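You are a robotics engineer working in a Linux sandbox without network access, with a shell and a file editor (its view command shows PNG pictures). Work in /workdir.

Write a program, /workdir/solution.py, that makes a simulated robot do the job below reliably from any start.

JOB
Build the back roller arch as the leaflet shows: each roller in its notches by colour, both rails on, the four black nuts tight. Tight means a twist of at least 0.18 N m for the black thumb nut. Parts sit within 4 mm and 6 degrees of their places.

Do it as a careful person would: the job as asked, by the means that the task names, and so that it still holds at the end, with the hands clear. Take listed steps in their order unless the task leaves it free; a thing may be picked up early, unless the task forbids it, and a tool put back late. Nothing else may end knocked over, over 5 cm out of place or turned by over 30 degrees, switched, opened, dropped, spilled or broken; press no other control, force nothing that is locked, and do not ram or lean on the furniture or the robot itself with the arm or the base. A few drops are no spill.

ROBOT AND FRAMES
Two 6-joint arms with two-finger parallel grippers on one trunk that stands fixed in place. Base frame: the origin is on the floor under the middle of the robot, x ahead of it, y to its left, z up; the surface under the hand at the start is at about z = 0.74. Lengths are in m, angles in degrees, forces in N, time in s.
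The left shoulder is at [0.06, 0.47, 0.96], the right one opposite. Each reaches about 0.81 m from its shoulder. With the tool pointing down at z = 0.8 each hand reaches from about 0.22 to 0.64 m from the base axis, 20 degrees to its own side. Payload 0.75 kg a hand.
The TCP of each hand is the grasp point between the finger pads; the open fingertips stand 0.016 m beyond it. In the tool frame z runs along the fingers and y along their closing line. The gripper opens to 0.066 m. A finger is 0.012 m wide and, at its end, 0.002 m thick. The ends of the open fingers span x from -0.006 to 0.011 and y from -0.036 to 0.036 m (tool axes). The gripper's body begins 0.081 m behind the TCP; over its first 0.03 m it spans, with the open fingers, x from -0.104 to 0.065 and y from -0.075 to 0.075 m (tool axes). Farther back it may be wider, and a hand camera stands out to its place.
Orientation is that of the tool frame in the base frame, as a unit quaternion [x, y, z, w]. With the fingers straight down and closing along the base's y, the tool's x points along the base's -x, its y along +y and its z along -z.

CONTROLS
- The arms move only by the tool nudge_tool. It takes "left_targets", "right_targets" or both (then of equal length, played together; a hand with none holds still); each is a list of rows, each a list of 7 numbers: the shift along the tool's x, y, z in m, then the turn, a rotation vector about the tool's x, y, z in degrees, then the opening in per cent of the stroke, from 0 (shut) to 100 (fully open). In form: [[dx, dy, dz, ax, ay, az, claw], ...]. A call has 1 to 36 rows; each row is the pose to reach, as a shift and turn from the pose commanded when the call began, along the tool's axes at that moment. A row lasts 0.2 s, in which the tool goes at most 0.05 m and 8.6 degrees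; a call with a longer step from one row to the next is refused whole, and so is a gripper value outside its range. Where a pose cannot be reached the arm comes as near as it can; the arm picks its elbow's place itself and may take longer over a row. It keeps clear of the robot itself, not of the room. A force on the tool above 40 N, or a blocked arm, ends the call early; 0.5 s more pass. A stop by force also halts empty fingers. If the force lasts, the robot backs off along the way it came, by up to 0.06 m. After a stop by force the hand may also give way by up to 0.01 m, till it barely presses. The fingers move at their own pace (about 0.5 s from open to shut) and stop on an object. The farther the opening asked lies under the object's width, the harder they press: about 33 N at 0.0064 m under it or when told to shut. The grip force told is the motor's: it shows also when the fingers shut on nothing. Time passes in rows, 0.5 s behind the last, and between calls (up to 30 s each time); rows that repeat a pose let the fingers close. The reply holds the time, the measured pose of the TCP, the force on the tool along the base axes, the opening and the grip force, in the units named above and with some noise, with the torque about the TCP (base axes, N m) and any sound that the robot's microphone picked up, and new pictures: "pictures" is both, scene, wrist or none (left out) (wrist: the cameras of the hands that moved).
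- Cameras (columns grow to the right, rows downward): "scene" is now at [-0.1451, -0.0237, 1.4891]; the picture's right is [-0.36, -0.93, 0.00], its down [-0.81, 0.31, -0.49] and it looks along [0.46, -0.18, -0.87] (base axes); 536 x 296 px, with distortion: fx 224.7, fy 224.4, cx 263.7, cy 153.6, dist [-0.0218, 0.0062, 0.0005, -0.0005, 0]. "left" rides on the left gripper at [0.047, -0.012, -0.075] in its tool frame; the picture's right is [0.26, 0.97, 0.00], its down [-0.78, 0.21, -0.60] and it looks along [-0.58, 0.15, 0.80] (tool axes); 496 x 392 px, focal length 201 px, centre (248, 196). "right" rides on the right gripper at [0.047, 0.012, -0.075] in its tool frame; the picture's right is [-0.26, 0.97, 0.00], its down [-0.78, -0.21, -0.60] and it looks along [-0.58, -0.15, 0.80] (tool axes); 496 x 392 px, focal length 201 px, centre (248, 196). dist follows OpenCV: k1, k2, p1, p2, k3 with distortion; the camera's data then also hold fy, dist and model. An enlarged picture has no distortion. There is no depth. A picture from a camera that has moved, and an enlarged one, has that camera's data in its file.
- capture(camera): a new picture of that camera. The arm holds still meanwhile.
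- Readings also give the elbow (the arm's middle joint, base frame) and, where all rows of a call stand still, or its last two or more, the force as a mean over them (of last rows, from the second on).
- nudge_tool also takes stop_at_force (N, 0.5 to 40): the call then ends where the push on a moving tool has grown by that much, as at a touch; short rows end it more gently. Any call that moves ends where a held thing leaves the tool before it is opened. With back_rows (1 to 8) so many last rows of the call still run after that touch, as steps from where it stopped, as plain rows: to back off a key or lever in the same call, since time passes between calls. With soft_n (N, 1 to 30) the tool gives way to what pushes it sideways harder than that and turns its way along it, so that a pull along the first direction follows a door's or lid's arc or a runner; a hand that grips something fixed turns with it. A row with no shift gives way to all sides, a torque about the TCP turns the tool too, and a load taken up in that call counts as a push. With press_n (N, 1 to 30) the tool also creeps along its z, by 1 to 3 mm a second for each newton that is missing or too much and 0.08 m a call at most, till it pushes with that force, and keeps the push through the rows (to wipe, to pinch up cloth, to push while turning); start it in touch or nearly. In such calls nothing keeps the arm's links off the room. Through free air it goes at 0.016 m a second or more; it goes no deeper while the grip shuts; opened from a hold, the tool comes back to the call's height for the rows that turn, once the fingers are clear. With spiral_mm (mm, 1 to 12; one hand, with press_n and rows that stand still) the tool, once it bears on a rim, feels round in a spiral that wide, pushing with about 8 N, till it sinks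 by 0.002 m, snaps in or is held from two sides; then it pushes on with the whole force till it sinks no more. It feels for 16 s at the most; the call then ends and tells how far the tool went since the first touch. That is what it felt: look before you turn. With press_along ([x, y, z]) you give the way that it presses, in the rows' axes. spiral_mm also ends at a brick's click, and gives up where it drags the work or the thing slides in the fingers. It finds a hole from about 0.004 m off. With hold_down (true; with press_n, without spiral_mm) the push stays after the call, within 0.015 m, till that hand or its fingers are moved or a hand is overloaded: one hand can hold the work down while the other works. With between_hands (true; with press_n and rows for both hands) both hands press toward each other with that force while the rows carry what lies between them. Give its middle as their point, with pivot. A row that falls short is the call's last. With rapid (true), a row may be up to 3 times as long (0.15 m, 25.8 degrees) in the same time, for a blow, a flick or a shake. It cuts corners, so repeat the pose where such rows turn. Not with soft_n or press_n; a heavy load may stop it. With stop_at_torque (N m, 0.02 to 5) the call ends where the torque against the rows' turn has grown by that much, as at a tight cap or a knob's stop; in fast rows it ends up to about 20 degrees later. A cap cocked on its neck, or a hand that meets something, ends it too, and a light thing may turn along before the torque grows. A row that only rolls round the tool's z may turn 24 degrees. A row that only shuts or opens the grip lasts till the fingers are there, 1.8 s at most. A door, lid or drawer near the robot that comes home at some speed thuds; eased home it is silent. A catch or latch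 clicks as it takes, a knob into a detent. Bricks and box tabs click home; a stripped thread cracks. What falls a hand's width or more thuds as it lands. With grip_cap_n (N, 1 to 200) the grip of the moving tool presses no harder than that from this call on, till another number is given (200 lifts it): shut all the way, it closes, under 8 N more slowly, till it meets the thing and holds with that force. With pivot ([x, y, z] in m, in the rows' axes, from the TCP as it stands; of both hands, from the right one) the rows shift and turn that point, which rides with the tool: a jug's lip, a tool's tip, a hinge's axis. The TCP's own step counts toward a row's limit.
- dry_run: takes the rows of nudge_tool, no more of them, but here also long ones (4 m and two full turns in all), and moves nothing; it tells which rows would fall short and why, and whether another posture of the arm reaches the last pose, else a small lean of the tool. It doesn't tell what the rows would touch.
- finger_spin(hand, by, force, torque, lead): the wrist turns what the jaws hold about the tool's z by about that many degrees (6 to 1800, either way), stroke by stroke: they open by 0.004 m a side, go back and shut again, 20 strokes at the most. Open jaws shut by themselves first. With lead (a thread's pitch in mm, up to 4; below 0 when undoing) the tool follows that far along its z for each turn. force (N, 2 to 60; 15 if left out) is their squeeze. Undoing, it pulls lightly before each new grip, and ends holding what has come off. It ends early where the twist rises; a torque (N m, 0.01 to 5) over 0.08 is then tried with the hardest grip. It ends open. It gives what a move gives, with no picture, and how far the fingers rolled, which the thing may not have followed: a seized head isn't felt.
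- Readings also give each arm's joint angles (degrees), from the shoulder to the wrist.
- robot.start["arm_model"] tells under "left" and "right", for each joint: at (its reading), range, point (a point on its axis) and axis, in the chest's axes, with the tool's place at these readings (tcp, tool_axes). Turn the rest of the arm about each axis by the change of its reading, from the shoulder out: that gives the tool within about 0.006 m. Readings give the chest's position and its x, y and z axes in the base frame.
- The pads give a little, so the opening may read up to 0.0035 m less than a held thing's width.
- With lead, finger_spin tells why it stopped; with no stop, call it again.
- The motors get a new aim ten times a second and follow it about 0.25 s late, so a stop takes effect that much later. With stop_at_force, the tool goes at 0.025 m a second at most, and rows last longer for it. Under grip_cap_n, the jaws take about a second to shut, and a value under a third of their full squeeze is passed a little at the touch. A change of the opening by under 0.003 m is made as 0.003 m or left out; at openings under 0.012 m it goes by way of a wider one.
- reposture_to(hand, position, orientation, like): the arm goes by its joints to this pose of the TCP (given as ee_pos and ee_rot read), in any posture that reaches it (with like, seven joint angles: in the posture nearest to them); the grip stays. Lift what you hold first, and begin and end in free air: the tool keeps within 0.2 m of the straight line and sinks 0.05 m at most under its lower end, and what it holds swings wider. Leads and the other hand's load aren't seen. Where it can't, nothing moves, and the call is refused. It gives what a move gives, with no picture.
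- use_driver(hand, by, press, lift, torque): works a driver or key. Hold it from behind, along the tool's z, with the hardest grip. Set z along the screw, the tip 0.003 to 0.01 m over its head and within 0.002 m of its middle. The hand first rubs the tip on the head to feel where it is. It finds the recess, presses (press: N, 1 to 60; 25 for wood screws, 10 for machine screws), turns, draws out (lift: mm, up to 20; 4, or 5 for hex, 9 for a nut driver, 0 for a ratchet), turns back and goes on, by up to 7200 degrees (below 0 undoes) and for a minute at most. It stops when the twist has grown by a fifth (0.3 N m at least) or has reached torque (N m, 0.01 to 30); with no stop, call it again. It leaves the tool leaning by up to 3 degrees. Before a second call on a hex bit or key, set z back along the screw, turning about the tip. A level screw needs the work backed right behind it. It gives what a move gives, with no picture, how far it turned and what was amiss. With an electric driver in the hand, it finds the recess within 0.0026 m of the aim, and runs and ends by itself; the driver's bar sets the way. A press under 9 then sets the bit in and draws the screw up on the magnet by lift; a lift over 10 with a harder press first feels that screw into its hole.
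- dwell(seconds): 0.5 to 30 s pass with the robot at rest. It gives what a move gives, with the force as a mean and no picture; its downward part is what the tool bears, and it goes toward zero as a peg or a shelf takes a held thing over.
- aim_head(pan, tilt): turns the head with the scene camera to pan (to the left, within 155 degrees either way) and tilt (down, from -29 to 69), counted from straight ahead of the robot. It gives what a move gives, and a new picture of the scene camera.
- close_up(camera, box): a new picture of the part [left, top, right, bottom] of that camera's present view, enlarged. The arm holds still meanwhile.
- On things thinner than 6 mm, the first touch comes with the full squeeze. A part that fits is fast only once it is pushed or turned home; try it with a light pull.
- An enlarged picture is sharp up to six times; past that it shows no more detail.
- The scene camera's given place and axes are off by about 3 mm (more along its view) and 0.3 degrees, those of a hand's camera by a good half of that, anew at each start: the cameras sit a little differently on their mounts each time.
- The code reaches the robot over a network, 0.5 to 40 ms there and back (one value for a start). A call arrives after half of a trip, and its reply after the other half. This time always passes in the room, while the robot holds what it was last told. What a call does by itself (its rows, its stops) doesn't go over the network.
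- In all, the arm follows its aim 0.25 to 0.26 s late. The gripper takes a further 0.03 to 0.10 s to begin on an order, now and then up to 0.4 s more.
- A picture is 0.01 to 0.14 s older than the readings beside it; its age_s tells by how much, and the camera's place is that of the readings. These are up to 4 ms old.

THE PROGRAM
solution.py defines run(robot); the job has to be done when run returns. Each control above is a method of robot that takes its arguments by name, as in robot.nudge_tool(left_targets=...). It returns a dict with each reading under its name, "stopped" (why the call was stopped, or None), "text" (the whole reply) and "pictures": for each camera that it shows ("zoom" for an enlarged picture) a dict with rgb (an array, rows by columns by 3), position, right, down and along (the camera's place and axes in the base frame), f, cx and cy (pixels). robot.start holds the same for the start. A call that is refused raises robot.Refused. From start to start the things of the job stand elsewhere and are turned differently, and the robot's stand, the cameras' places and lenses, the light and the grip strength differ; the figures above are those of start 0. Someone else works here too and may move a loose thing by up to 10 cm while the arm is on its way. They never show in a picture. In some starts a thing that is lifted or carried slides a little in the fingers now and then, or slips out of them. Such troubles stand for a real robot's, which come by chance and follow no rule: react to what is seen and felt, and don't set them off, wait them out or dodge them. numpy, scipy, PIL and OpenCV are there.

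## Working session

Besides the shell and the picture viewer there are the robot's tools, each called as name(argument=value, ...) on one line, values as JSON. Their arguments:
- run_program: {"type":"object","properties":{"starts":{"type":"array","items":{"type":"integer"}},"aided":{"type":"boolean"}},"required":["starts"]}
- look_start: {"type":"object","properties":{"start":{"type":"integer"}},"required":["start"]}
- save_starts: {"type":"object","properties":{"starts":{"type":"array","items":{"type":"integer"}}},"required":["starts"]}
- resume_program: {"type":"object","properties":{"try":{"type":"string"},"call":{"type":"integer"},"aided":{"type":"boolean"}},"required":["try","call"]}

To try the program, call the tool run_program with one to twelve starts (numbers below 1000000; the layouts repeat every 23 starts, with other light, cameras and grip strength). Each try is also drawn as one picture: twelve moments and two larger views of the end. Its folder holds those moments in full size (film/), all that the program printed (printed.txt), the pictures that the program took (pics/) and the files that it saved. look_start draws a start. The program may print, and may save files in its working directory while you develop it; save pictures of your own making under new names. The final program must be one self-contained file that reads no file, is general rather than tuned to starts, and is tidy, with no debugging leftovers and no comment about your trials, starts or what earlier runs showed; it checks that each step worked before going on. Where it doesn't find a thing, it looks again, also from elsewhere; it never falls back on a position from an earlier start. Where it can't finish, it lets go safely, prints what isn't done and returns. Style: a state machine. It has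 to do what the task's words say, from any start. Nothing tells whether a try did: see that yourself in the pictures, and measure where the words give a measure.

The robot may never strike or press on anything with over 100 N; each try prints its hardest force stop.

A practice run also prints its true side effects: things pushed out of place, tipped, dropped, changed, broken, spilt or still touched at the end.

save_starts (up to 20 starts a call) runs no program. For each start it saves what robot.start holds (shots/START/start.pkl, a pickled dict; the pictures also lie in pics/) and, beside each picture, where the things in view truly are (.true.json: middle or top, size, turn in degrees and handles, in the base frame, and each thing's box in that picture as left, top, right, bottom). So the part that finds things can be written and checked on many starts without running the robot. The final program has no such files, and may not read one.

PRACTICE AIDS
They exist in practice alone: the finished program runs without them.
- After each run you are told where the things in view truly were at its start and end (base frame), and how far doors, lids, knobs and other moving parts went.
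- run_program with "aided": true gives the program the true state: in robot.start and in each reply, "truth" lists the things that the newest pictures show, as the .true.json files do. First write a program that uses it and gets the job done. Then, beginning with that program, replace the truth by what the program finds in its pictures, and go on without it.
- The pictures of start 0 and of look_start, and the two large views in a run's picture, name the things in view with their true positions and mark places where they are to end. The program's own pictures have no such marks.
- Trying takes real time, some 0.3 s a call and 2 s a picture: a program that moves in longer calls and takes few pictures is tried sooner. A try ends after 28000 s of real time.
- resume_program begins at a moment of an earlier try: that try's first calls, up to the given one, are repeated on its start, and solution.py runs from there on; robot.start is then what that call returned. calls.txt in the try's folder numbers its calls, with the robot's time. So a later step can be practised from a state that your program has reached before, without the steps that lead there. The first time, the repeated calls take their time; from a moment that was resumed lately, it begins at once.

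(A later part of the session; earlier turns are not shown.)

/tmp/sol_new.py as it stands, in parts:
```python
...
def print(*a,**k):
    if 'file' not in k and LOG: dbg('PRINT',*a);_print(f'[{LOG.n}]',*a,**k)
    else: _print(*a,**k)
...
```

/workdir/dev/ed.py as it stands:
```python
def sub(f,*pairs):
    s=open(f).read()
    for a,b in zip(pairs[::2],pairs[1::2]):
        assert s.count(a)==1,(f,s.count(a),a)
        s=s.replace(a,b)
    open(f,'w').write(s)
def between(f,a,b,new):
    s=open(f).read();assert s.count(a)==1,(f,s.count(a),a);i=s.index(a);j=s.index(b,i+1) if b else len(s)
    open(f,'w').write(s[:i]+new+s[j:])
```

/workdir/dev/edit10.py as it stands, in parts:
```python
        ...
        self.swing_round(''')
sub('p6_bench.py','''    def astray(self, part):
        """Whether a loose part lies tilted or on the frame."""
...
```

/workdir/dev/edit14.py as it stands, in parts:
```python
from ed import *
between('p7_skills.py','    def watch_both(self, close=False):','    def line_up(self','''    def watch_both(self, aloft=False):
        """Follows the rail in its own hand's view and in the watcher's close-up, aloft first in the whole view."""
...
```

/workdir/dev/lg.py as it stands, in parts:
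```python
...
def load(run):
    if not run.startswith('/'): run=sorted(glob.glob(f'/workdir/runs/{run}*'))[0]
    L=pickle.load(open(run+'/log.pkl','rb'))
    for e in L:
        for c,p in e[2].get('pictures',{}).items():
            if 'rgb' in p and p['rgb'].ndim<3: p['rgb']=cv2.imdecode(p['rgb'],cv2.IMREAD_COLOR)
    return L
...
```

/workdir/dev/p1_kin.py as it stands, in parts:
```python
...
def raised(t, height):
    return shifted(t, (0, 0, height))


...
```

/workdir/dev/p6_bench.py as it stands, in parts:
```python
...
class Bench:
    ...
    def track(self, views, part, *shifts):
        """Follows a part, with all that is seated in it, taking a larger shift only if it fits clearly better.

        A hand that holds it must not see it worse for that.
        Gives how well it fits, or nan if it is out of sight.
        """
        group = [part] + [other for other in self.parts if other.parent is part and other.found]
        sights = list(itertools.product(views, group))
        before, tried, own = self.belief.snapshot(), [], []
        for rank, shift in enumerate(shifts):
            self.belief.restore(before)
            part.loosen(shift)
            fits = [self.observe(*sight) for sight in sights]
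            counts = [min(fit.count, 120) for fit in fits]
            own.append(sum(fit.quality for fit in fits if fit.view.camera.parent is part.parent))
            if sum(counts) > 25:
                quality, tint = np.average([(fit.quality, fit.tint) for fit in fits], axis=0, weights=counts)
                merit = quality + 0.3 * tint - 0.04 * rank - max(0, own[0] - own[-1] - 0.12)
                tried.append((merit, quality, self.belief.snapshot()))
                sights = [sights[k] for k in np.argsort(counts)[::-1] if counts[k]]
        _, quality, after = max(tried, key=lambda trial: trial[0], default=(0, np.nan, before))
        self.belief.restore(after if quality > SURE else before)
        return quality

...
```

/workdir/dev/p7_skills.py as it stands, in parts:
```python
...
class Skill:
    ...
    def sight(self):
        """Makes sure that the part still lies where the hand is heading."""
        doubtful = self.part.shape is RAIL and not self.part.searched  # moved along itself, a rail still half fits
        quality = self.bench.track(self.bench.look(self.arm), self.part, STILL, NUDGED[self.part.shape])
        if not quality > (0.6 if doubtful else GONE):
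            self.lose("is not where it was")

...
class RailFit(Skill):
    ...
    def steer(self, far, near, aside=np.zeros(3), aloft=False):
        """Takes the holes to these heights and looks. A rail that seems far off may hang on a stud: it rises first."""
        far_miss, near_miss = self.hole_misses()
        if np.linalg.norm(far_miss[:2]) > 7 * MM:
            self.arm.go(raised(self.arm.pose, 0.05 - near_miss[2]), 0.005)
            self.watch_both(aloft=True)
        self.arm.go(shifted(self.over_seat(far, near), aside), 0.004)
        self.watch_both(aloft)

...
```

View /workdir/v/a.png

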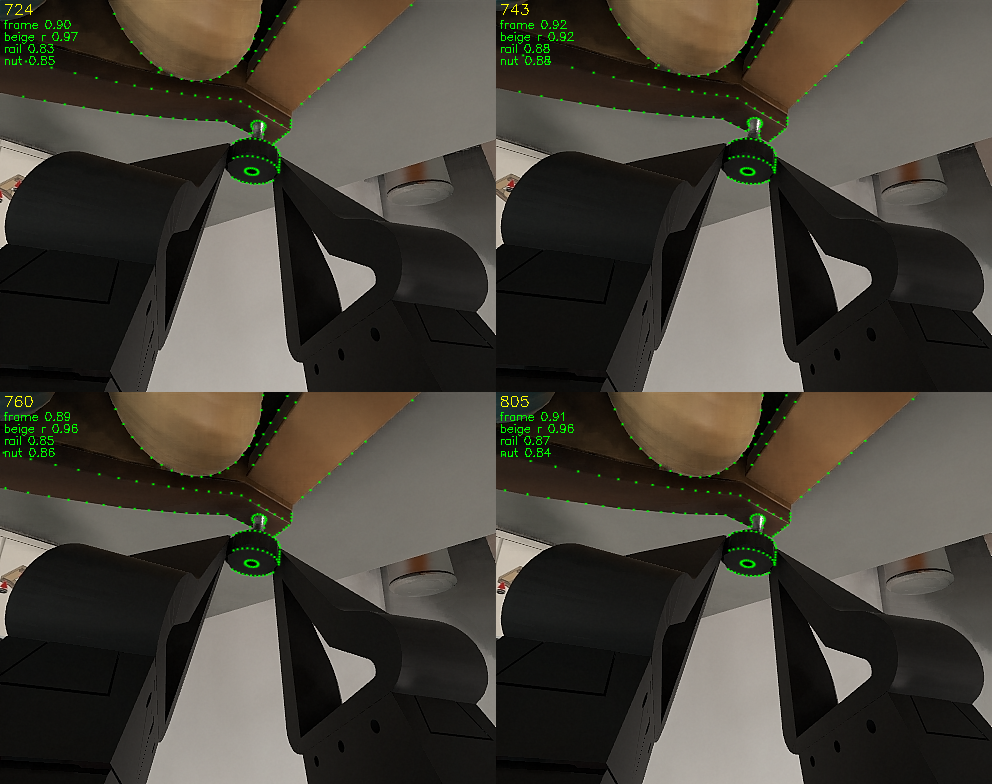

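```bash
cd /workdir/dev; grep -n "plan .* rail" /workdir/runs/045_start967491/dbg.txt; awk '/plan near rail/{f=1} f{print} /SEATED near rail/{if(f) exit}' /workdir/runs/045_start967491/dbg.txt | sed 's/  */ /g; s/Skill\.//; s/\[ /[/g' | cut -c1-170
```

```text
91:[245 t453] Skill.plan far rail right cost 3.08 grip 2 lean 16 16 
112:[313 t528] Skill.plan near rail left cost 10.56 grip 0 lean 6 6 
[313 t528] plan near rail left cost 10.56 grip 0 lean 6 6 
[318 t545] sight rail [0.68 0.79]
[321 t548] sight rail [nan 0.75]
[324 t553] pick rail left 14.80 [588.56 204.63 740.1 ]
[326 t555] follow_held [0.65 0.86] in hand [0.86 0.07 1.8 ] d [-0.1 0.6 0.3 -0.9 0.2 -0.3] miss [381.8 -287.6 8.5 49.5 42.6 7.8]
[330 t566] follow_held [0.74 0.81] in hand [1.62 -0.02 -0.65] d [0.7 -0.1 3.3 -1.1 0.4 0. ] miss [1.7 -6.4 55. 1.6 0.2 58.8]
[334 t574] follow_held [0.77 0.76] in hand [1.44 0.1 1.35] d [0.8 0.3 -14.4 1.2 -4.9 -0. ] miss [3.1 -7.4 27.2 1.4 -0.2 59.3]
[335 t574] follow_held [0.76 0.84] in hand [1.48 0.1 1.37] d [0.1 0. -0.3 0. -0.1 -0. ] miss [3.2 -7.3 26.6 1.5 -0.2 59.3]
[338 t577] follow_held [0.8 0.77] in hand [1.48 0.12 1.31] d [0. -0.1 0.6 0.1 0.2 0. ] miss [1.9 -8.8 23.6 0.5 -1. 53.4]
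[339 t577] follow_held [0.77 0.85] in hand [1.53 0.11 1.29] d [0.1 0. -0.2 -0.1 -0.1 -0. ] miss [2. -8.8 23.1 0.6 -1. 53.5]
[342 t581] follow_held [0.81 0.74] in hand [1.57 0.11 1.14] d [0. -0.1 0.1 0.1 0. 0. ] miss [0.2 -1.9 29.8 0.2 -0.4 35.3]
[343 t581] follow_held [0.74 0.86] in hand [1.6 0.11 1.12] d [0.1 0.1 -0.1 0. -0.1 -0. ] miss [0.3 -1.6 29.5 0.2 -0.4 35.3]
[347 t584] follow_held [0.81 0.86] in hand [1.57 0.11 1.2 ] d [-0.1 0.2 -0.1 0. -0. -0. ] miss [0.8 -0.3 24.5 0.7 -0.5 30.7]
[351 t587] follow_held [0.82 0.84] in hand [1.7 0.11 1.11] d [0.1 -0.2 2.6 0.1 0.9 0. ] miss [-0.7 -2.7 22.2 -0.8 -1. 29.5]
[355 t589] follow_held [0.82 0.85] in hand [1.82 0.1 0.95] d [0.1 -0.3 2.2 0.1 0.8 0.1] miss [0.8 0.8 16.8 0.6 2.4 26.8]
[359 t592] follow_held [0.81 0.87] in hand [1.76 0.1 1.02] d [-0.1 0.3 0.1 -0. 0. -0.1] miss [-0.2 -0.3 11.5 -0.5 -1.5 25.2]
[363 t594] follow_held [0.8 0.8] in hand [1.81 0.09 1.07] d [0. -0.1 -0.1 0. -0. 0. ] miss [0.4 -1.1 9.4 0.1 0.1 25.1]
[367 t598] follow_held [0.8 0.85] in hand [1.85 0.08 0.95] d [0.1 -0. -0. 0. -0. 0. ] miss [0. 0.5 5.8 -0. -0.2 11.9]
[371 t601] follow_held [0.81 0.82] in hand [0.57 0.15 0.34] d [-1.2 -0. 1. -0.1 0.1 -0. ] miss [-1.9 -0.3 6.2 -1.9 -0.2 6. ]
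[376 t608] SEATED near rail [0.8 0.78] [-0.1 -0.2 0.1 0.5 0. 0.1]
```

```bash
cd /workdir/dev; python3 - <<'EOF'
from ed import *
sub('p7_skills.py','raised(self.arm.pose, 0.05 - near_miss[2])','raised(self.arm.pose, max(0.05 - near_miss[2], 0))')
sub('p6_bench.py','''        A hand that holds it must not see it worse for that.
        Gives how well it fits, or nan if it is out of sight.
''','''        A hand that holds the part must not see it worse for that. Gives how well it fits, or nan if it is out of sight.
''')
EOF
awk 'length>120' p[1-8]*.py; cat p1_kin.py p3_belief.py
```

```text
"""Builds the back roller arch: six rollers by colour, two keeper rails, four thumb nuts.

Poses are 4x4 matrices in the base frame; lengths are in m and angles in rad.
"""
import functools
import itertools
from collections import Counter, namedtuple

import cv2
import numpy as np
from scipy.optimize import linear_sum_assignment
from scipy.spatial import ConvexHull
from scipy.spatial.transform import Rotation

DEG = np.pi / 180
MM = 1e-3
SIDES = {"left": 1.0, "right": -1.0}
TABLE_Z = 0.74
RANDOM = np.random.default_rng(0)


class Trouble(Exception):
    """A step did not work out."""


class Stopped(Trouble):
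    """A move ended early."""


def cheapest(options, what):
    """The option whose first item, its cost, is the least."""
    best = min(options, key=lambda option: option[0], default=[np.inf])
    if not np.isfinite(best[0]):
        raise Trouble(f"no way to reach the {what}")
    return best


# ---------------------------------------------------------------- poses

def rot(vector):
    return cv2.Rodrigues(np.asarray(vector, float))[0]


def rotvec(matrix):
    return Rotation.from_matrix(matrix).as_rotvec()


def pose(position=(0, 0, 0), turn=(0, 0, 0)):
    """A pose from a position and a rotation vector or matrix."""
    out = np.eye(4)
    out[:3, 3] = position
    out[:3, :3] = turn if np.ndim(turn) == 2 else rot(turn)
    return out


HALF_TURN = pose(turn=(0, 0, np.pi))


def flat(x, y, yaw, z=TABLE_Z):
    return pose((x, y, z), (0, 0, yaw))


def inv(t):
    return pose(-t[:3, :3].T @ t[:3, 3], t[:3, :3].T)


def apply(t, points):
    return np.asarray(points) @ t[:3, :3].T + t[:3, 3]


def shifted(t, shift):
    """The pose moved along the base axes."""
    return pose(shift) @ t


def raised(t, height):
    return shifted(t, (0, 0, height))


def backed(tool, way):
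    return tool @ pose((0, 0, -way))


def turned(t, point, angle):
    """The pose turned about the upright through a point."""
    return pose(point, (0, 0, angle)) @ pose(np.negative(point)) @ t


def twist(t):
    """Shift and rotation vector of a pose, as six numbers."""
    return np.r_[t[:3, 3], rotvec(t[:3, :3])]


def untwist(six):
    return pose(six[:3], six[3:])


def adjoint(t):
    """Takes a small twist in the pose's own axes to the same twist in the base frame."""
    r = t[:3, :3]
    return np.block([[r, np.cross(t[:3, 3], r.T).T], [np.zeros((3, 3)), r]])


def blend(a, b, share):
    return a @ untwist(twist(inv(a) @ b) * share)


def yaw_of(t):
    return np.arctan2(t[1, 0], t[0, 0])


def wrap(angle, period=2 * np.pi):
    return (angle + period / 2) % period - period / 2


def unit(v):
    v = np.asarray(v, float)
    return v / (np.linalg.norm(v, axis=-1, keepdims=True) + 1e-12)


def tilt_of(t):
    return np.arccos(np.clip(t[2, 2], -1, 1))


def apart(a, b):
    return np.linalg.norm(a[:3, 3] - b[:3, 3])


# ---------------------------------------------------------------- kinematics

ELBOW = np.array([0.05955, 0.0, 0.3])
UPPER_ARM, FOREARM, HAND = np.linalg.norm(ELBOW), 0.3, 0.1998
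ELBOW_SET = np.arctan2(ELBOW[0], ELBOW[2])
JOINT_LOW = np.array([-170, -100, 24, -110, 12, -170]) * DEG
JOINT_HIGH = np.array([170, 68.5, 165, 110, 118, 170]) * DEG
JOINT_SLACK = np.array([4, 1, 6, 25, 7, 4]) * DEG  # how far a move may pass the limits that plans keep to
DOWN = np.diag([-1.0, 1.0, -1.0])


def shoulder(side):
    return np.array([0.06, 0.47 * SIDES[side], 0.96])


def chain(side, q):
    """The tool's pose and the six joints' axes and places at joint angles q."""
    s = -SIDES[side]
    swung = rot((0, 0, s * q[0]))
    upper = swung @ rot((0, q[1], 0))
    fore = upper @ rot((0, q[2], 0))
    rolled = fore @ rot((0, 0, s * q[3]))
    hand = rolled @ rot((0, q[4], 0)) @ rot((0, 0, s * q[5]))
    elbow = shoulder(side) + upper @ ELBOW
    wrist = elbow + FOREARM * fore[:, 2]
    axes = np.array([s * swung[:, 2], swung[:, 1], swung[:, 1], s * fore[:, 2], rolled[:, 1], s * hand[:, 2]])
    places = np.array([shoulder(side), shoulder(side), elbow, wrist, wrist, wrist])
    return pose(wrist + HAND * hand[:, 2], hand), axes, places


def forward(side, q):
    return chain(side, q)[0]


def inverse(side, tool):
    """Joint angles (elbow up) for a tool pose, or for the nearest one if the arm is too short."""
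    s = -SIDES[side]
    x, y, z = tool[:3, 3] - HAND * tool[:3, 2] - shoulder(side)
    cosine = (x * x + y * y + z * z - UPPER_ARM ** 2 - FOREARM ** 2) / (2 * UPPER_ARM * FOREARM)
    cosine = np.clip(cosine, -1, np.cos(10 * DEG))
    bend, turn = np.arccos(cosine), np.arctan2(y, x)
    lean = np.arctan2(np.hypot(x, y), z) - np.arctan2(FOREARM * np.sin(bend), UPPER_ARM + FOREARM * cosine)
    m = (rot((0, 0, turn)) @ rot((0, lean + bend, 0))).T @ tool[:3, :3]
    return np.array([s * turn, lean - ELBOW_SET, bend + ELBOW_SET, s * np.arctan2(m[1, 2], m[0, 2]),
                     np.arccos(np.clip(m[2, 2], -1, 1)), s * np.arctan2(m[2, 1], -m[2, 0])])


def levers(side, q):
    """For each joint, the levers of weights at the elbow, the wrist and the TCP."""
    tool, axes, places = chain(side, q)
    arms = np.array([places[2], places[3], tool[:3, 3]])[None] - places[:, None]
    out = (np.cross(arms, (0, 0, -1.0)) * axes[:, None]).sum(-1)
    out[3:, 0] = 0
    return out


def read_joints(side, reply):
    """The joint angles, made finer than their readings with the places of the elbow and the TCP."""
    q = np.delete(reply[side + "_joint angles"], 2) * DEG
    tool, axes, places = chain(side, q)
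    told = Rotation.from_quat(reply[side + "_ee_rot"]).as_matrix()
    at_elbow = np.cross(axes, places[2] - places).T * [1, 1, 0, 0, 0, 0]
    slopes = np.vstack([np.cross(axes, tool[:3, 3] - places).T * 6, at_elbow * 6, axes.T * 0.7, np.eye(6)])
    misses = np.r_[(reply[side + "_ee_pos"] - tool[:3, 3]) * 6, (reply[side + "_elbow"] - places[2]) * 6,
                   rotvec(told @ tool[:3, :3].T) * 0.7, np.zeros(6)]
    return q + np.linalg.lstsq(slopes, misses, rcond=None)[0]
# ---------------------------------------------------------------- what is known of the poses

def spread(shift, turn, about=np.eye(4)):
    """The covariance of a pose, from deviations in mm and degrees (one value or three) in the axes of about."""
    root = adjoint(about) * np.r_[np.broadcast_to(shift, 3) * MM, np.broadcast_to(turn, 3) * DEG]
    return root @ root.T


class Belief:
    """One Kalman filter over the errors of the arms and cameras and the poses of the parts."""

    def __init__(self):
        self.cov = np.zeros((0, 0))
        self.members = []

    def add(self, member, doubt):
        first = len(self.cov)
        self.cov = np.pad(self.cov, (0, len(doubt)))
        self.cov[first:, first:] = doubt
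        self.members.append(member)
        return slice(first, len(self.cov))

    def snapshot(self):
        return self.cov.copy(), [member.mean.copy() for member in self.members]

    def restore(self, snapshot):
        self.cov = snapshot[0].copy()
        for member, mean in zip(self.members, snapshot[1]):
            member.mean = mean.copy()

    def fade(self, slot, kept, doubt):
        """Keeps a share of what is known of a slot and adds fresh doubt."""
        self.cov[slot] *= kept
        self.cov[:, slot] *= kept
        self.cov[slot, slot] += doubt

    def relative(self, a, b):
        """The pose of b as seen from a, and how it hangs on the state."""
        (pose_a, slopes_a), (pose_b, slopes_b) = a.state(), b.state()
        return inv(pose_a) @ pose_b, adjoint(inv(pose_b)) @ (slopes_b - slopes_a)

    def expect(self, a, b):
        mean, slopes = self.relative(a, b)
        return mean, slopes @ self.cov @ slopes.T

    def learn(self, a, b, mean, cov):
        """Takes in a better estimate of the pose of b as seen from a."""
        _, slopes = self.relative(a, b)
        before = slopes @ self.cov @ slopes.T
        gain = np.linalg.solve(before, slopes @ self.cov).T
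        self.cov -= gain @ (before - cov) @ gain.T
        self.cov = (self.cov + self.cov.T) / 2
        for _ in range(3):
            step = gain @ twist(inv(self.relative(a, b)[0]) @ mean)
            for member in self.members:
                member.correct(step[member.slot])


class Body:
    """A pose in doubt that rides on a parent (None for the room)."""

    def __init__(self, belief, doubt, mean=np.eye(4), parent=None):
        self.belief, self.mean, self.parent = belief, mean, parent
        self.slot = belief.add(self, doubt)

    @property
    def pose(self):
        return self.parent.pose @ self.mean if self.parent else self.mean

    def state(self):
        base, slopes = self.parent.state() if self.parent else (np.eye(4), np.zeros((6, len(self.belief.cov))))
        slopes[:, self.slot] = adjoint(base @ self.mean)
        return base @ self.mean, slopes

    def correct(self, step):
        self.mean = self.mean @ untwist(step)

    def put(self, place, doubt, parent=None):
        """Forgets what was known and takes this pose in the base frame instead."""
        self.parent, self.mean = parent, inv(parent.pose) @ place if parent else place
        self.belief.fade(self.slot, 0, doubt)

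    def loosen(self, doubt):
        self.belief.fade(self.slot, 1, doubt)


def camera_pose(picture):
    axes = Rotation.from_matrix(np.c_[picture["right"], picture["down"], picture["along"]])
    return pose(picture["position"], axes.as_matrix())
```

```bash
cd /workdir/dev; cat p2_shapes.py
```

```text
# ---------------------------------------------------------------- shapes of the parts (drawn in mm)

def line(a, b, count):
    """Points along an edge, each followed by its tangent."""
    a, b = np.array(a, float), np.array(b, float)
    share = ((np.arange(count) + 0.5) / count * 0.8 + 0.1)[:, None]
    return np.hstack([a + share * (b - a), np.tile(unit(b - a), (count, 1))])


def ring(centre, axis, radius, count):
    first = unit(np.cross(axis, (0.6, 0.64, 0.48)))
    second = np.cross(unit(axis), first)
    angle = np.arange(count)[:, None] * 2 * np.pi / count
    return np.hstack([centre + radius * (np.cos(angle) * first + np.sin(angle) * second),
                      np.cos(angle) * second - np.sin(angle) * first])


def flanks(a, b, radius, eye, count):
    """The outline of a rod as seen from the eye."""
    a, b = np.array(a, float), np.array(b, float)
    along = unit(b - a)
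    out = eye - a - along * ((eye - a) @ along)
    near = min(radius / (np.linalg.norm(out) + 1e-9), 0.99)
    sides = [radius * (near * unit(out) + k * np.sqrt(1 - near ** 2) * np.cross(along, unit(out))) for k in (1, -1)]
    return np.vstack([line(a + side, b + side, count) for side in sides])


def horizon(centre, radius, eye, count):
    """The outline of a ball as seen from the eye."""
    out = eye - centre
    near = min(radius / np.linalg.norm(out), 0.99)
    return ring(centre + radius * near * unit(out), out, radius * np.sqrt(1 - near ** 2), count)


def fourfold(edges):
    return np.vstack([np.vstack(edges) * [u, v, 1, u, v, 1] for u in (1, -1) for v in (1, -1)])


def solid(points):
    """The convex body round these points, in m."""
    return ConvexHull(np.array(points, float) * MM)


def box(xs, ys, zs):
    return solid(list(itertools.product(xs, ys, zs)))


def rod(a, b, radius):
    return solid(np.vstack([ring(end, np.subtract(b, a), radius, 10)[:, :3] for end in (a, b)]))


def arc(u):
    """How far the arch stands above its flat ends."""
    rise, half = 41.5, 148.4
    radius = (half ** 2 + rise ** 2) / (2 * rise)
    return np.maximum(0, rise - radius + np.sqrt(radius ** 2 - np.square(u)))


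def arc_edge(start, end, v, base, count):
    edge = line((start, v, 0), (end, v, 0), count)
    edge[:, 2] = base + arc(edge[:, 0])
    edge[:, 5] = arc(edge[:, 0] + 0.5) - arc(edge[:, 0] - 0.5)
    return edge


class Shape:
    """Edges to fit, convex solids that hide things, and spots that show the part's colour."""
    REST_Z, WEIGHT, AXIS = TABLE_Z, 0.0, 0
    TUMBLES = [(0, 0, 0, 0)]  # ways to lie after a fall: roll, pitch and their deviations, in degrees

    def __init__(self, solids, spots=()):
        faces = [np.unique(np.round(body.equations, 6), axis=0) for body in solids]
        self.faces, self.firsts = np.vstack(faces), np.cumsum([0] + [len(some) for some in faces[:-1]])
        self.hulls = [body.points[body.vertices] for body in solids]
        self.corners, self.spots = np.vstack(self.hulls), np.array(spots) * MM

    def skin(self):
        """Points of the coloured solids, each with a direction in which it stands out farthest."""
        hulls = [hull for hull in self.hulls if np.ptp(hull, axis=0).min() > 8 * MM]
        ways = unit(RANDOM.normal(size=(len(hulls), 200, 3)))
        points = np.vstack([hull[(some @ hull.T).argmax(1)] for hull, some in zip(hulls, ways)])
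        ways = ways.reshape(-1, 3)
        free = np.flatnonzero(self.depths(points + 5 * MM * ways) < -3 * MM)
        some = RANDOM.permutation(free)[:160]
        return points[some], ways[some]

    def hides(self, eye, points, grown):
        """Which of the points (own axes) lie behind or within the solids, grown by so much."""
        at_eye = self.faces @ np.r_[eye, 1] - grown
        change = (points - eye) @ self.faces[:, :3].T
        crossing = -at_eye / np.where(np.abs(change) < 1e-12, 1e-12, change)
        enters = np.maximum.reduceat(np.where(change < -1e-12, crossing, 0), self.firsts, axis=1)
        leaves = np.minimum.reduceat(np.where(change < -1e-12, 1, crossing), self.firsts, axis=1)
        return (np.maximum(enters, 0) < np.minimum(leaves, 1)).any(1)

    def depths(self, points):
        """How deep the points (own axes) lie within the solids; below zero outside, down to -0.02."""
        near = ((points > self.corners.min(0) - 0.02) & (points < self.corners.max(0) + 0.02)).all(1)
        out = np.full(len(points), -0.02)
        heights = points[near] @ self.faces[:, :3].T + self.faces[:, 3]
        out[near] = np.maximum(-np.maximum.reduceat(heights, self.firsts, axis=1).min(1), -0.02)
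        return out

    def differs(self, a, b):
        """Whether two poses are told apart, given that the part looks the same after a half turn about its z."""
        alike = np.abs(np.diag(inv(a) @ b))[self.AXIS] > 0.9 and a[:3, 2] @ b[:3, 2] > 0.7
        return apart(a, b) > 0.015 or not alike


class Frame(Shape):
    """x runs along the arch, y across it; the origin is on the table."""
    LENGTH, OUTER, INNER, FOOT, FLAT, BAR, BAR_TOP = 180.0, 64.0, 48.2, 2.8, 20.2, 150.0, 17.0
    NOTCHES, NOTCH_HALF = ((24.0, 49.7), (72.0, 41.1), (120.0, 23.7)), 4.8
    STUD, STUD_RADIUS, STUD_TOP = (165.1, 56.0), 2.9, 41.1

    def __init__(self):
        half, sides = self.NOTCH_HALF, (self.INNER, self.OUTER)
        cuts = [u + k * half for u, _ in self.NOTCHES for k in (-1, 1)]
        teeth = list(zip([0] + cuts[1::2], cuts[::2] + [148.4])) + [(148.4, self.LENGTH)]
        edges = [arc_edge(a, b, v, self.FLAT, int((b - a) / 6) + 1) for v in sides for a, b in teeth]
        for (u, floor), k in itertools.product(self.NOTCHES, (-half, half)):
            lip = self.FLAT + arc(u + k)
            edges += [line((u + k, v, floor), (u + k, v, lip - 1), 2) for v in sides]
            edges += [line((u + k, self.INNER, lip), (u + k, self.OUTER, lip), 3)]
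        edges += [line((u - half, v, floor), (u + half, v, floor), 2) for u, floor in self.NOTCHES for v in sides]
        end = self.LENGTH
        edges += [line((0, self.OUTER, self.FOOT), (end, self.OUTER, self.FOOT), 16),
                  line((0, self.INNER, self.FOOT), (self.BAR, self.INNER, self.FOOT), 12),
                  line((end, self.INNER, self.FLAT), (end, self.OUTER, self.FLAT), 4),
                  line((end, self.OUTER, self.FOOT), (end, self.OUTER, self.FLAT), 4)]
        edges += [line((u, 0, z), (u, self.INNER, z), 7) for u in (self.BAR, end) for z in (self.FOOT, self.BAR_TOP)]
        edges += [ring((*self.STUD, self.STUD_TOP), (0, 0, 1), self.STUD_RADIUS, 10)]
        self.fixed = fourfold(edges)
        self.studs = [(u * self.STUD[0], v * self.STUD[1]) for u in (1, -1) for v in (1, -1)]
        solids = [rod((*stud, self.FLAT), (*stud, self.STUD_TOP - 0.5), 2.3) for stud in self.studs]
        for k in (1, -1):
            solids += [box((k * self.BAR, k * end), (-self.INNER, self.INNER), (self.FOOT, self.BAR_TOP))]
            for wall in np.outer((1, -1), sides):
                solids += [solid([(k * u, v, z) for u in (a - 1e-3, (a + b) / 2, b) for v in wall
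                                  for z in (self.FOOT, self.FLAT + arc(u))]) for a, b in teeth]
                solids += [box((k * (u - half), k * (u + half)), wall, (self.FOOT, floor))
                           for u, floor in self.NOTCHES]
        stations = (-170, -140, -96, -48, 0, 48, 96, 140, 170)
        spots = [(u, v, z) for u in stations for v in (-56, 56) for z in (9, 15 + arc(u))]
        spots += [(u, v, 10) for u in (-165, 165) for v in (-30, 0, 30)]
        super().__init__(solids, spots)

    def edges(self, eye):
        studs = [flanks((*stud, self.FLAT), (*stud, self.STUD_TOP - 1), self.STUD_RADIUS, eye, 6)
                 for stud in self.studs]
        return np.vstack([self.fixed] + studs)


class Roller(Shape):
    """y runs along the axle; the origin is in the waist."""
    BALL, BALL_AT, WAIST, AXLE, END = 21.8, 26.0, 10.0, 3.9, 62.0
    REST_Z, WEIGHT, AXIS = TABLE_Z + 0.026, 0.4, 1
    TUMBLES = [(0, 0, 5, 0), (0, 0, 35, 0)]

    def __init__(self):
        slices = np.linspace(-1.25, 1.25, 6)
        ball = np.vstack([ring((0, self.BALL * np.sin(a), 0), (0, 1, 0), self.BALL * np.cos(a), 12)[:, :3]
                          for a in slices])
        solids = [solid(ball + (0, k * self.BALL_AT, 0)) for k in (1, -1)]
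        solids += [rod((0, -10, 0), (0, 10, 0), self.WAIST), rod((0, -61, 0), (0, 61, 0), 3.3)]
        spots = [(x, y, 0) for x in (-12, 0, 12) for y in (-36, -26, -16, 16, 26, 36)] + [(0, 0, 3)] * 4
        super().__init__(solids, spots)

    def edges(self, eye):
        edges = [flanks((0, -6, 0), (0, 6, 0), self.WAIST, eye, 4)]
        for k in (1, -1):
            edges += [horizon(np.array([0, k * self.BALL_AT, 0]), self.BALL, eye, 40),
                      flanks((0, k * 47, 0), (0, k * (self.END - 1), 0), self.AXLE, eye, 6),
                      ring((0, k * self.END, 0), (0, 1, 0), 0.85 * self.AXLE, 8)]
        return np.vstack(edges)


class Rail(Shape):
    """x runs along the rail; the origin is in the plane of the flat ends' undersides."""
    LENGTH, HALF, THICK, HOLE, HOLE_RADIUS = 180.0, 8.0, 8.6, 165.1, 3.7
    WEIGHT = 0.3
    TUMBLES = [(0, 0, 0, 0), (90, 0, 0, 0), (0, 0, 8, 6), (90, 0, 45, 6)]

    def __init__(self):
        end, half = self.LENGTH, self.HALF
        edges = [arc_edge(-18, end + 18, half, z, 36) for z in (0, self.THICK)]
        edges += [line((end, 0, z), (end, half, z), 3) for z in (0, self.THICK)]
        edges += [line((end, half, 0), (end, half, self.THICK), 3)]
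        holes = [ring((k * self.HOLE, 0, z), (0, 0, 1), self.HOLE_RADIUS, 16) for k in (1, -1) for z in (0, self.THICK)]
        self.fixed = np.vstack([fourfold(edges)] + holes)
        joints = np.r_[-end, np.linspace(-148.4, 148.4, 13), end]
        solids = [solid([(u, v, arc(u) + z) for u in ends for v in (-half, half) for z in (0.3, self.THICK)])
                  for ends in zip(joints, joints[1:])]
        super().__init__(solids, [(u, v, 5 + arc(u)) for u in np.linspace(-172, 172, 19) for v in (-3, 3)])

    def edges(self, eye):
        return self.fixed


class Nut(Shape):
    """A knob on a boss; the origin is in the middle of the underside."""
    RADIUS, TOP, KNOB, BOSS, BORE = 12.5, 14.0, 5.0, 8.0, 3.1
    AXIS, TUMBLES = 2, [(0, 0, 0, 0), (180, 0, 0, 0), (90, 0, 5, 0), (90, 0, 60, 0)]

    def __init__(self):
        solids = [rod((0, 0, self.KNOB), (0, 0, self.TOP), self.RADIUS), rod((0, 0, 0), (0, 0, self.KNOB), self.BOSS)]
        super().__init__(solids, np.vstack([ring((0, 0, 9), (0, 0, 1), radius, 8)[:, :3] for radius in (4, 10)]))

    def edges(self, eye):
        rings = [(self.TOP, self.RADIUS, 36), (self.KNOB, self.RADIUS, 36), (self.TOP, self.BORE, 20)]
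        sides = [flanks((0, 0, self.KNOB), (0, 0, self.TOP), self.RADIUS, eye, 5)]
        if unit(eye)[2] < 0.35:
            rings += [(0, self.BOSS, 24), (self.KNOB, self.BOSS, 24), (0, self.BORE, 20)]
            sides += [flanks((0, 0, 0), (0, 0, self.KNOB), self.BOSS, eye, 3)]
        return np.vstack([ring((0, 0, z), (0, 0, 1), radius, count) for z, radius, count in rings] + sides)


class Hand(Shape):
    """The fingers at some opening, in the tool's axes; with the gripper's body and wrist for other cameras."""

    def __init__(self, gap, whole=False):
        tip = np.array([(x, y + gap / MM / 2, 17) for x in (-2, 5, 12) for y in (0, 3)])
        root = np.array([(x, y + gap / MM / 2, -62) for x in (-11, 10, 30) for y in (0, 36)])
        sides = np.array([(1, 1, 1), (1, -1, 1)])
        self.probes = np.vstack([np.vstack(np.linspace(tip, root, 20)) * side for side in sides]) * MM
        solids = [solid(np.vstack([tip, root]) * side) for side in sides]
        if whole:
            solids += [box((-105, 75), (-78, 78), (-150, -60)), box((-60, 60), (-60, 60), (-260, -150))]
        super().__init__(solids)


def grid(*axes):
    return np.array(list(itertools.product(*axes)))


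FRAME, ROLLER, RAIL, NUT = Frame(), Roller(), Rail(), Nut()
fingers = functools.lru_cache(Hand)
GRIPPER_BODY = np.vstack([grid(np.linspace(-104, 65, 12), np.linspace(-75, 75, 11), [-81]),
                          grid((-104, 77), (-75, -25, 25, 75), (-111, -150)),
                          grid([63], (-33, 0, 33), [-62]), grid([77], (-33, 0, 33), [-81])]) * MM
```

```bash
cd /workdir/dev; cat p4_vision.py
```

```text
# ---------------------------------------------------------------- pictures

def ramp(x, low, high):
    return np.clip((x - low) / (high - low), 0, 1)


# How well a pixel fits each colour, from its lightness, warmth and greenness (logarithms, against the table's).
COLOURS = {
    "wood": lambda light, warm, green: ramp(warm, 0.2, 0.4) * ramp(green, -0.025, 0.01),
    "beige": lambda light, warm, green: ramp(warm, 0.15, 0.3) * ramp(green, -0.025, 0.01) * ramp(light, -0.7, 0.1),
    "brown": lambda light, warm, green: ramp(warm, 0.12, 0.3) * ramp(green, 0.005, -0.025),
    "teal": lambda light, warm, green: ramp(warm, -0.3, -0.55),
    "black": lambda light, warm, green: ramp(light, -0.15, -0.8) * ramp(np.abs(warm + 0.1), 0.35, 0.18),
}


class View:
    """A picture without distortion and the camera that took it."""

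    def __init__(self, picture, camera, hand=None):
        self.camera, self.hand, self.maps = camera, hand, {}
        self.f, self.centre = picture["f"], np.array([picture["cx"], picture["cy"]])
        rgb = picture["rgb"].astype(np.float32)
        self.size = np.array(rgb.shape[1::-1])
        logs = np.log(cv2.GaussianBlur(rgb, (0, 0), 0.8) + 4)
        self.tones = logs @ np.float32([[1 / 3, 1, -0.5], [1 / 3, 0, 1], [1 / 3, -1, -0.5]])
        table = self.table_tone()
        self.tones -= table
        levels = 140 * np.log(cv2.GaussianBlur(rgb, (0, 0), 0.7) / float(np.exp(table[0])) + 0.4)
        grey = levels @ np.float32([0.3, 0.55, 0.15])
        self.layers = np.dstack([grey, 1.4 * (levels[..., 0] - grey), 1.4 * (levels[..., 2] - grey)])

    def project(self, points):
        return points[..., :2] / np.maximum(points[..., 2:], 1e-3) * self.f + self.centre

    def rays(self, pixels):
        return np.c_[(pixels - self.centre) / self.f, np.ones(len(pixels))]

    def on_level(self, pixels, z):
        """Where these pixels' rays meet a level plane."""
        place = self.camera.pose
        rays = self.rays(pixels) @ place[:3, :3].T
        return place[:3, 3] + rays * ((z - place[2, 3]) / np.minimum(rays[:, 2], -1e-6))[:, None]

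    def shows(self, points):
        """Which points (camera axes) fall within the picture and clear of the camera's own fingers."""
        pixels = self.project(points)
        shown = (points[:, 2] > 0.02) & (pixels > 3).all(1) & (pixels < self.size - 3).all(1)
        if self.hand:
            mount = self.camera.mean
            shown &= ~self.hand.hides(mount[:3, 3], apply(mount, points), 0.5 * MM)
        return shown

    def sample(self, image, pixels):
        at = np.clip(pixels, 0, self.size - 1).astype(int)
        return image[..., at[..., 1], at[..., 0]]

    def table_tone(self):
        pixels = RANDOM.random((2500, 2)) * self.size
        hits = self.on_level(pixels, TABLE_Z)
        likely = (np.abs(hits[:, 0] - 0.55) < 0.22) & (np.abs(hits[:, 1]) < 0.5) & self.shows(self.rays(pixels))
        tones = self.sample(self.tones.transpose(2, 0, 1), pixels[likely] if likely.sum() > 50 else pixels).T
        cast = np.abs(tones[:, 1] - 0.12)
        grey = tones[cast <= max(0.12, np.percentile(cast, 30))]
        return np.median(grey[grey[:, 0] >= np.percentile(grey[:, 0], 30)], axis=0)

    def colour(self, name):
        return COLOURS[name](*self.tones.transpose(2, 0, 1))

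    def covered(self, things):
        """The pixels that the fingers or these shapes at their places take up."""
        columns, rows = (np.arange(1.5, size + 1.5, 3) for size in self.size)
        rays, place = self.rays(grid(rows, columns)[:, ::-1]), self.camera.pose
        taken = ~self.shows(rays)
        for shape, at in things:
            taken |= shape.hides(apply(inv(at), place[:3, 3]), apply(inv(at) @ place, 2 * rays), 1.5 * MM)
        return np.kron(taken.reshape(len(rows), -1), np.ones((3, 3), bool))[:self.size[1], :self.size[0]]

    def edge_maps(self, colour):
        """For eight directions across an edge, how clear an edge lies near each pixel next to that colour."""
        near = cv2.dilate(self.colour(colour), np.ones((5, 5)))
        across, down = (cv2.Sobel(self.layers, -1, *order) / 8 for order in ((1, 0), (0, 1)))
        xx, xy, yy = (across ** 2).sum(-1), (across * down).sum(-1), (down ** 2).sum(-1)
        power = [np.sqrt(np.abs(xx * np.cos(a) ** 2 + xy * np.sin(2 * a) + yy * np.sin(a) ** 2))
                 for a in np.arange(8) * np.pi / 8]
        return np.array([cv2.GaussianBlur(np.tanh(np.maximum(power[k] - 1.5 * power[k - 4], 0) / 6) * near, (0, 0), 1.8)
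                         for k in range(8)])

    def nearest_edges(self, pixels, normals, sigma):
        """How far along each normal the likeliest edge lies, and how clear it is."""
        reach = int(2.5 * sigma.max()) + 2
        steps = np.arange(-reach, reach + 0.1, 0.5)
        at = pixels[:, None] + normals[:, None] * steps[:, None] - 0.5
        aside = (normals[:, ::-1] * (-1, 1))[:, None]
        profile = sum(cv2.remap(self.layers, np.float32(at + k * aside), None, cv2.INTER_LINEAR,
                                borderMode=cv2.BORDER_REPLICATE) for k in (-1, 0, 1)) / 3
        slope = np.linalg.norm(profile[:, 2:] - profile[:, :-2], axis=-1)
        before, here, after = slope[:, :-2], slope[:, 1:-1], slope[:, 2:]
        peaks = (here >= before) * (here > after) * np.tanh(here / 10)
        score = peaks * np.exp(-0.5 * (steps[2:-2] / sigma[:, None]) ** 2)
        best = np.arange(len(score)), score.argmax(1)
        a, b, c = before[best], here[best], after[best]
        offsets = steps[2:-2][best[1]] + np.clip(0.25 * (a - c) / np.minimum(a - 2 * b + c, -1e-6), -0.5, 0.5)
        return offsets, ramp(b, 2, 9) * (score[best] > 0.02)


class Fit:
    """Fits a shape's edges to a picture, from a guess of its pose (camera axes) with a covariance."""

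    def __init__(self, view, shape, colour, guess, cov, covers):
        self.view, self.guess, self.prior = view, guess, np.linalg.inv(cov)
        self.shape, self.covers = shape, covers
        self.pose, self.cov, self.quality, self.tint, self.count = guess, cov, 0.0, 0.0, 0
        self.choose_edges(guess)
        pixels, normals, slopes, _, shown = self.project(guess)
        if shown.sum() < 12:
            return
        doubt = np.percentile(np.sqrt(np.einsum("nij,jk,nik->n", slopes[shown], cov, slopes[shown])), 80)
        starts = [guess]
        if doubt > 3:
            starts += self.likely_starts(colour, pixels[shown], normals[shown], slopes[shown] @ np.linalg.cholesky(cov))
        best = max((self.refine(start, min(doubt, 3.5), 5) for start in starts), key=lambda result: result[0])[1]
        self.choose_edges(best)
        _, self.pose, self.cov, self.quality, self.count = self.refine(best, 1.2, 3)
        self.tint = self.coloured(colour)

    def uncovered(self, eye, points):
        seen = np.ones(len(points), bool)
        for shape, from_own in self.covers:
            seen[seen] = ~shape.hides(apply(from_own, eye), apply(from_own, points[seen]), 0.6 * MM)
        return seen

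    def coloured(self, colour):
        """How well the part's colour shows where it should; middling if little of it is in sight."""
        spots = apply(self.pose, self.shape.spots[self.uncovered(inv(self.pose)[:3, 3], self.shape.spots)])
        pixels = self.view.project(spots[self.view.shows(spots)])
        fits = COLOURS[colour](*self.view.sample(self.view.tones.transpose(2, 0, 1), pixels))
        return (fits.sum() + 0.7 * 5) / (len(fits) + 5)

    def choose_edges(self, place):
        eye = inv(place)[:3, 3]
        edges = self.shape.edges(eye / MM)
        points = edges[:, :3] * MM
        seen = np.abs(self.view.project(apply(place, points)) - self.view.size / 2) < self.view.size / 2 + 25
        edges, points = edges[seen.all(1)], points[seen.all(1)]
        seen = ~self.shape.hides(eye, points, -0.45 * MM)
        seen[seen] = self.uncovered(eye, points[seen])
        self.points, self.tangents = points[seen], edges[seen, 3:]

    def project(self, place):
        """The edge points' pixels, normals, motions with the pose, and pixels to a m, and which are shown."""
        points = apply(place, self.points)
        scale = self.view.f / np.maximum(points[:, 2], 0.01)
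        by_shift = (place[:2, :3] - points[:, :2, None] / np.maximum(points[:, 2:, None], 0.01) * place[2, :3])
        by_shift *= scale[:, None, None]
        slopes = np.concatenate([by_shift, np.cross(self.points[:, None], by_shift)], axis=2)
        normals = unit(np.einsum("nij,nj->ni", by_shift, self.tangents))[:, ::-1] * (-1, 1)
        return self.view.project(points), normals, slopes, scale, self.view.shows(points)

    def likely_starts(self, colour, pixels, normals, slopes):
        """Tries many poses within the doubt against the picture's edges."""
        if colour not in self.view.maps:
            self.view.maps[colour] = self.view.edge_maps(colour)
        maps = self.view.maps[colour]
        some = RANDOM.permutation(len(pixels))[:130]
        pixels, slopes = pixels[some], slopes[some].reshape(-1, 6)
        ways = np.round(np.arctan2(normals[some, 1], normals[some, 0]) / np.pi * 8).astype(int) % 8

        def score(trials):
            at = np.clip(pixels + (trials @ slopes.T).reshape(len(trials), -1, 2), 0, self.view.size - 1).astype(int)
            return maps[ways, at[..., 1], at[..., 0]].mean(1) * np.exp(-0.012 * (trials ** 2).sum(1))

        trials = RANDOM.normal(size=(4000, 6)) * 1.3
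        trials = trials[np.argsort(-score(trials))[:60]]
        fine = np.linalg.cholesky(np.linalg.inv(slopes.T @ slopes / len(pixels) / 2.5 ** 2 + 4 * np.eye(6)))
        trials, scores = climb(trials, score, fine, 10)
        kept = distinct(trials, scores, lambda a, b: np.sqrt(np.mean((slopes @ (a - b)) ** 2)) > 2.5, 3)
        return [self.guess @ untwist(np.linalg.cholesky(np.linalg.inv(self.prior)) @ trial) for trial in kept]

    def refine(self, place, doubt, rounds):
        for done in range(rounds):
            pixels, normals, slopes, scale, shown = self.project(place)
            if shown.sum() < 12:
                return 0.0, place, self.cov, 0.0, 0
            pixels, normals, slopes, scale = pixels[shown], normals[shown], slopes[shown], scale[shown]
            noise = np.hypot(0.45, 0.2 * MM * scale)
            sigma = np.hypot(1.6 * noise, doubt * 0.6 ** done)
            offsets, clear = self.view.nearest_edges(pixels, normals, sigma)
            slopes = np.einsum("ni,nij->nj", normals, slopes)
            strayed, step = twist(inv(self.guess) @ place), np.zeros(6)
            for inner in range(4):
                misses = offsets - slopes @ step
                weights = clear / (1 + (misses / sigma * (1 + 0.4 * inner)) ** 2) / noise ** 2 * min(1, 60 / len(clear))
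                information = slopes.T @ (slopes * weights[:, None]) + self.prior
                step = np.linalg.solve(information, slopes.T @ (weights * offsets) - self.prior @ strayed)
            place = place @ untwist(step)
        quality = np.mean(clear * np.exp(-0.5 * ((offsets - slopes @ step) / (1.6 * noise)) ** 2))
        merit = quality * np.exp(-0.008 * (strayed + step) @ self.prior @ (strayed + step))
        return merit, place, np.linalg.inv(information), quality, len(clear)


def climb(trials, score, steps, rounds):
    """Improves each trial by random steps that shrink."""
    scores = score(trials)
    for done in range(rounds):
        moved = trials + RANDOM.normal(size=(6,) + trials.shape) @ steps.T * 0.87 ** done
        pool = np.concatenate([trials[None], moved])
        marks = np.vstack([scores, score(moved.reshape(-1, trials.shape[1])).reshape(6, -1)])
        best = marks.argmax(0), np.arange(len(trials))
        trials, scores = pool[best], marks[best]
    return trials, scores


def distinct(trials, scores, differ, count):
    kept = []
    for trial in trials[np.argsort(-scores)]:
        if len(kept) < count and all(differ(trial, other) for other in kept):
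            kept.append(trial)
    return kept


def hunt(view, shape, fits, count, tumbled):
    """Poses at which the pixels' fits are high within the shape's outline and low round it, the likeliest first.

    A trial is x, y, a lift off the table, and yaw, roll and pitch.
    """
    pixels = np.argwhere(fits > 0.6)[:, ::-1] + 0.5
    hits = view.on_level(pixels, shape.REST_Z + 0.01)
    pixels = pixels[(np.abs(hits[:, 0] - 0.55) < 0.3) & (np.abs(hits[:, 1]) < 0.6)]
    if len(pixels) < 10:
        return []
    to_camera, eye, smooth = inv(view.camera.pose), view.camera.pose[:3, 3], cv2.GaussianBlur(fits, (0, 0), 1)
    outmost = shape.corners[ConvexHull(shape.corners).vertices]
    skin, ways = shape.skin

    def placed(trials):
        turns = Rotation.from_euler("ZXY", trials[:, 3:]).as_matrix()
        heights = shape.REST_Z + np.abs(trials[:, 2]) + outmost[:, 2].min() - (turns[:, 2] @ outmost.T).min(1)
        return np.c_[trials[:, :2], heights], turns

    def shown(points, origins, turns):
        at = view.project(points @ (to_camera[:3, :3] @ turns).transpose(0, 2, 1) + apply(to_camera, origins)[:, None])
        return np.where(((at > 0) & (at < view.size)).all(-1), view.sample(smooth, at), 0.4)

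    def score(trials):
        at = placed(trials)
        outline = np.abs(np.einsum("ni,nij->nj", unit(eye - at[0]), at[1]) @ ways.T) < 0.4
        contrast = 0.5 * shown(skin - 3 * MM * ways, *at) - 0.7 * shown(skin + 4 * MM * ways, *at)
        contrast = (contrast * outline).sum(1) / outline.sum(1)
        return 0.5 * shown(shape.spots, *at).mean(1) + contrast - np.abs(trials[:, 2])

    trials = np.zeros((24000 if tumbled else 8000, 6))
    trials[:, 3] = RANDOM.random(len(trials)) * 2 * np.pi
    if tumbled:
        tumbles = RANDOM.choice(shape.TUMBLES, len(trials)) * DEG
        trials[:, 4:] = RANDOM.normal(tumbles[:, :2], tumbles[:, 2:])
        trials[:, 2] = np.maximum(0, RANDOM.uniform(-0.1, 0.065, len(trials)))
    origins, turns = placed(trials)
    spots = origins + np.einsum("nij,nj->ni", turns, RANDOM.choice(shape.spots, len(trials)))
    trials[:, :2] = (view.on_level(RANDOM.choice(pixels, len(trials)), spots[:, 2]) - spots)[:, :2]
    trials = trials[np.argsort(-shown(shape.spots, *placed(trials)).mean(1))[:len(trials) // 4]]
    size = np.abs(shape.spots).max(0)
    turn = 0.004 / np.maximum(size, 0.02)
    steps = np.r_[0.004, 0.004, 0.004 * tumbled,
                  turn.min(), turn[1] * tumbled, turn[0] * tumbled * (shape is not ROLLER)]
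    trials = trials[np.argsort(-score(trials))]
    cells = np.round(trials[:, :2] / 0.03) @ (1, 1000)
    crowded = np.tril(cells[:1500, None] == cells[:1500]).sum(1) > (60 if tumbled else 15)
    trials, scores = climb(trials[:1500][~crowded][:300], score, np.diag(steps), 12)
    places = np.array([pose(*at) for at in zip(*placed(trials))])
    return distinct(places[scores > 0.35], scores[scores > 0.35], shape.differs, count)
```

```bash
cd /workdir; ls; ls shots | head -50 | tr '\n' ' '; ls shots/0 shots/0/pics 2>/dev/null; python3 -c "
import json,glob
f=sorted(glob.glob('shots/0/pics/*scene*.true.json'))[0]
d=json.load(open(f));print(type(d));print(json.dumps(d)[:1500])"; ls looks* runs/045_start967491 2>/dev/null | head -30
```

```text
dev
mont.py
pics
runs
shots
solution.py
start0
tab.py
v
0 1 10 11 12 13 14 15 16 17 18 19 2 20 21 22 3 4 5 6 7 8 9 shots/0:
pics
start.pkl

shots/0/pics:
000_left.json
000_left.png
000_left.true.json
000_right.json
000_right.png
000_right.true.json
000_scene.json
000_scene.png
000_scene.true.json
<class 'dict'>
{"time_s": 0.0, "things": [{"name": "roller frame", "centre": [0.52, -0.115, 0.771], "size": [0.36, 0.128, 0.062], "yaw": -90.0, "tilt": 0, "foot_top_z": [0.74, 0.802], "box": [183, 82, 272, 131]}, {"name": "beige roller", "centre": [0.367, -0.099, 0.768], "size": [0.044, 0.124, 0.043], "yaw": -91.0, "tilt": 0, "foot_top_z": [0.746, 0.789], "box": [227, 120, 242, 146]}, {"name": "teal roller", "centre": [0.364, -0.267, 0.768], "size": [0.044, 0.124, 0.043], "yaw": -91.0, "tilt": 0, "foot_top_z": [0.746, 0.789], "box": [267, 109, 283, 133]}, {"name": "black roller", "centre": [0.369, 0.013, 0.768], "size": [0.044, 0.124, 0.043], "yaw": -91.0, "tilt": 0, "foot_top_z": [0.746, 0.789], "box": [199, 128, 214, 155]}, {"name": "black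 roller", "centre": [0.365, -0.211, 0.768], "size": [0.044, 0.124, 0.043], "yaw": -91.0, "tilt": 0, "foot_top_z": [0.746, 0.789], "box": [254, 113, 270, 137]}, {"name": "teal roller", "centre": [0.368, -0.043, 0.768], "size": [0.044, 0.124, 0.043], "yaw": -91.0, "tilt": 0, "foot_top_z": [0.746, 0.789], "box": [213, 125, 228, 150]}, {"name": "beige roller", "centre": [0.366, -0.155, 0.768], "size": [0.044, 0.124, 0.043], "yaw": -91.0, "tilt": 0, "foot_top_z": [0.746, 0.789], "box": [241, 117, 256, 142]}, {"name": "curved keeper rail", "centre": [0.519, 0.103, 0.765], "size": [0.36, 0.016, 0.051], "yaw": 0.0, "tilt": 0, "foot_top_z": [0.74, 0.791], "box": [169, 102, 189, 159]}, {"name": "curved keeper rail", "centre": [0.52, -0.376, 0.765], "size": [0.36, 
runs/045_start967491:
calls.txt
dbg.txt
film
film.png
log.pkl
notes.pkl
pics
printed.txt
solution.py
```

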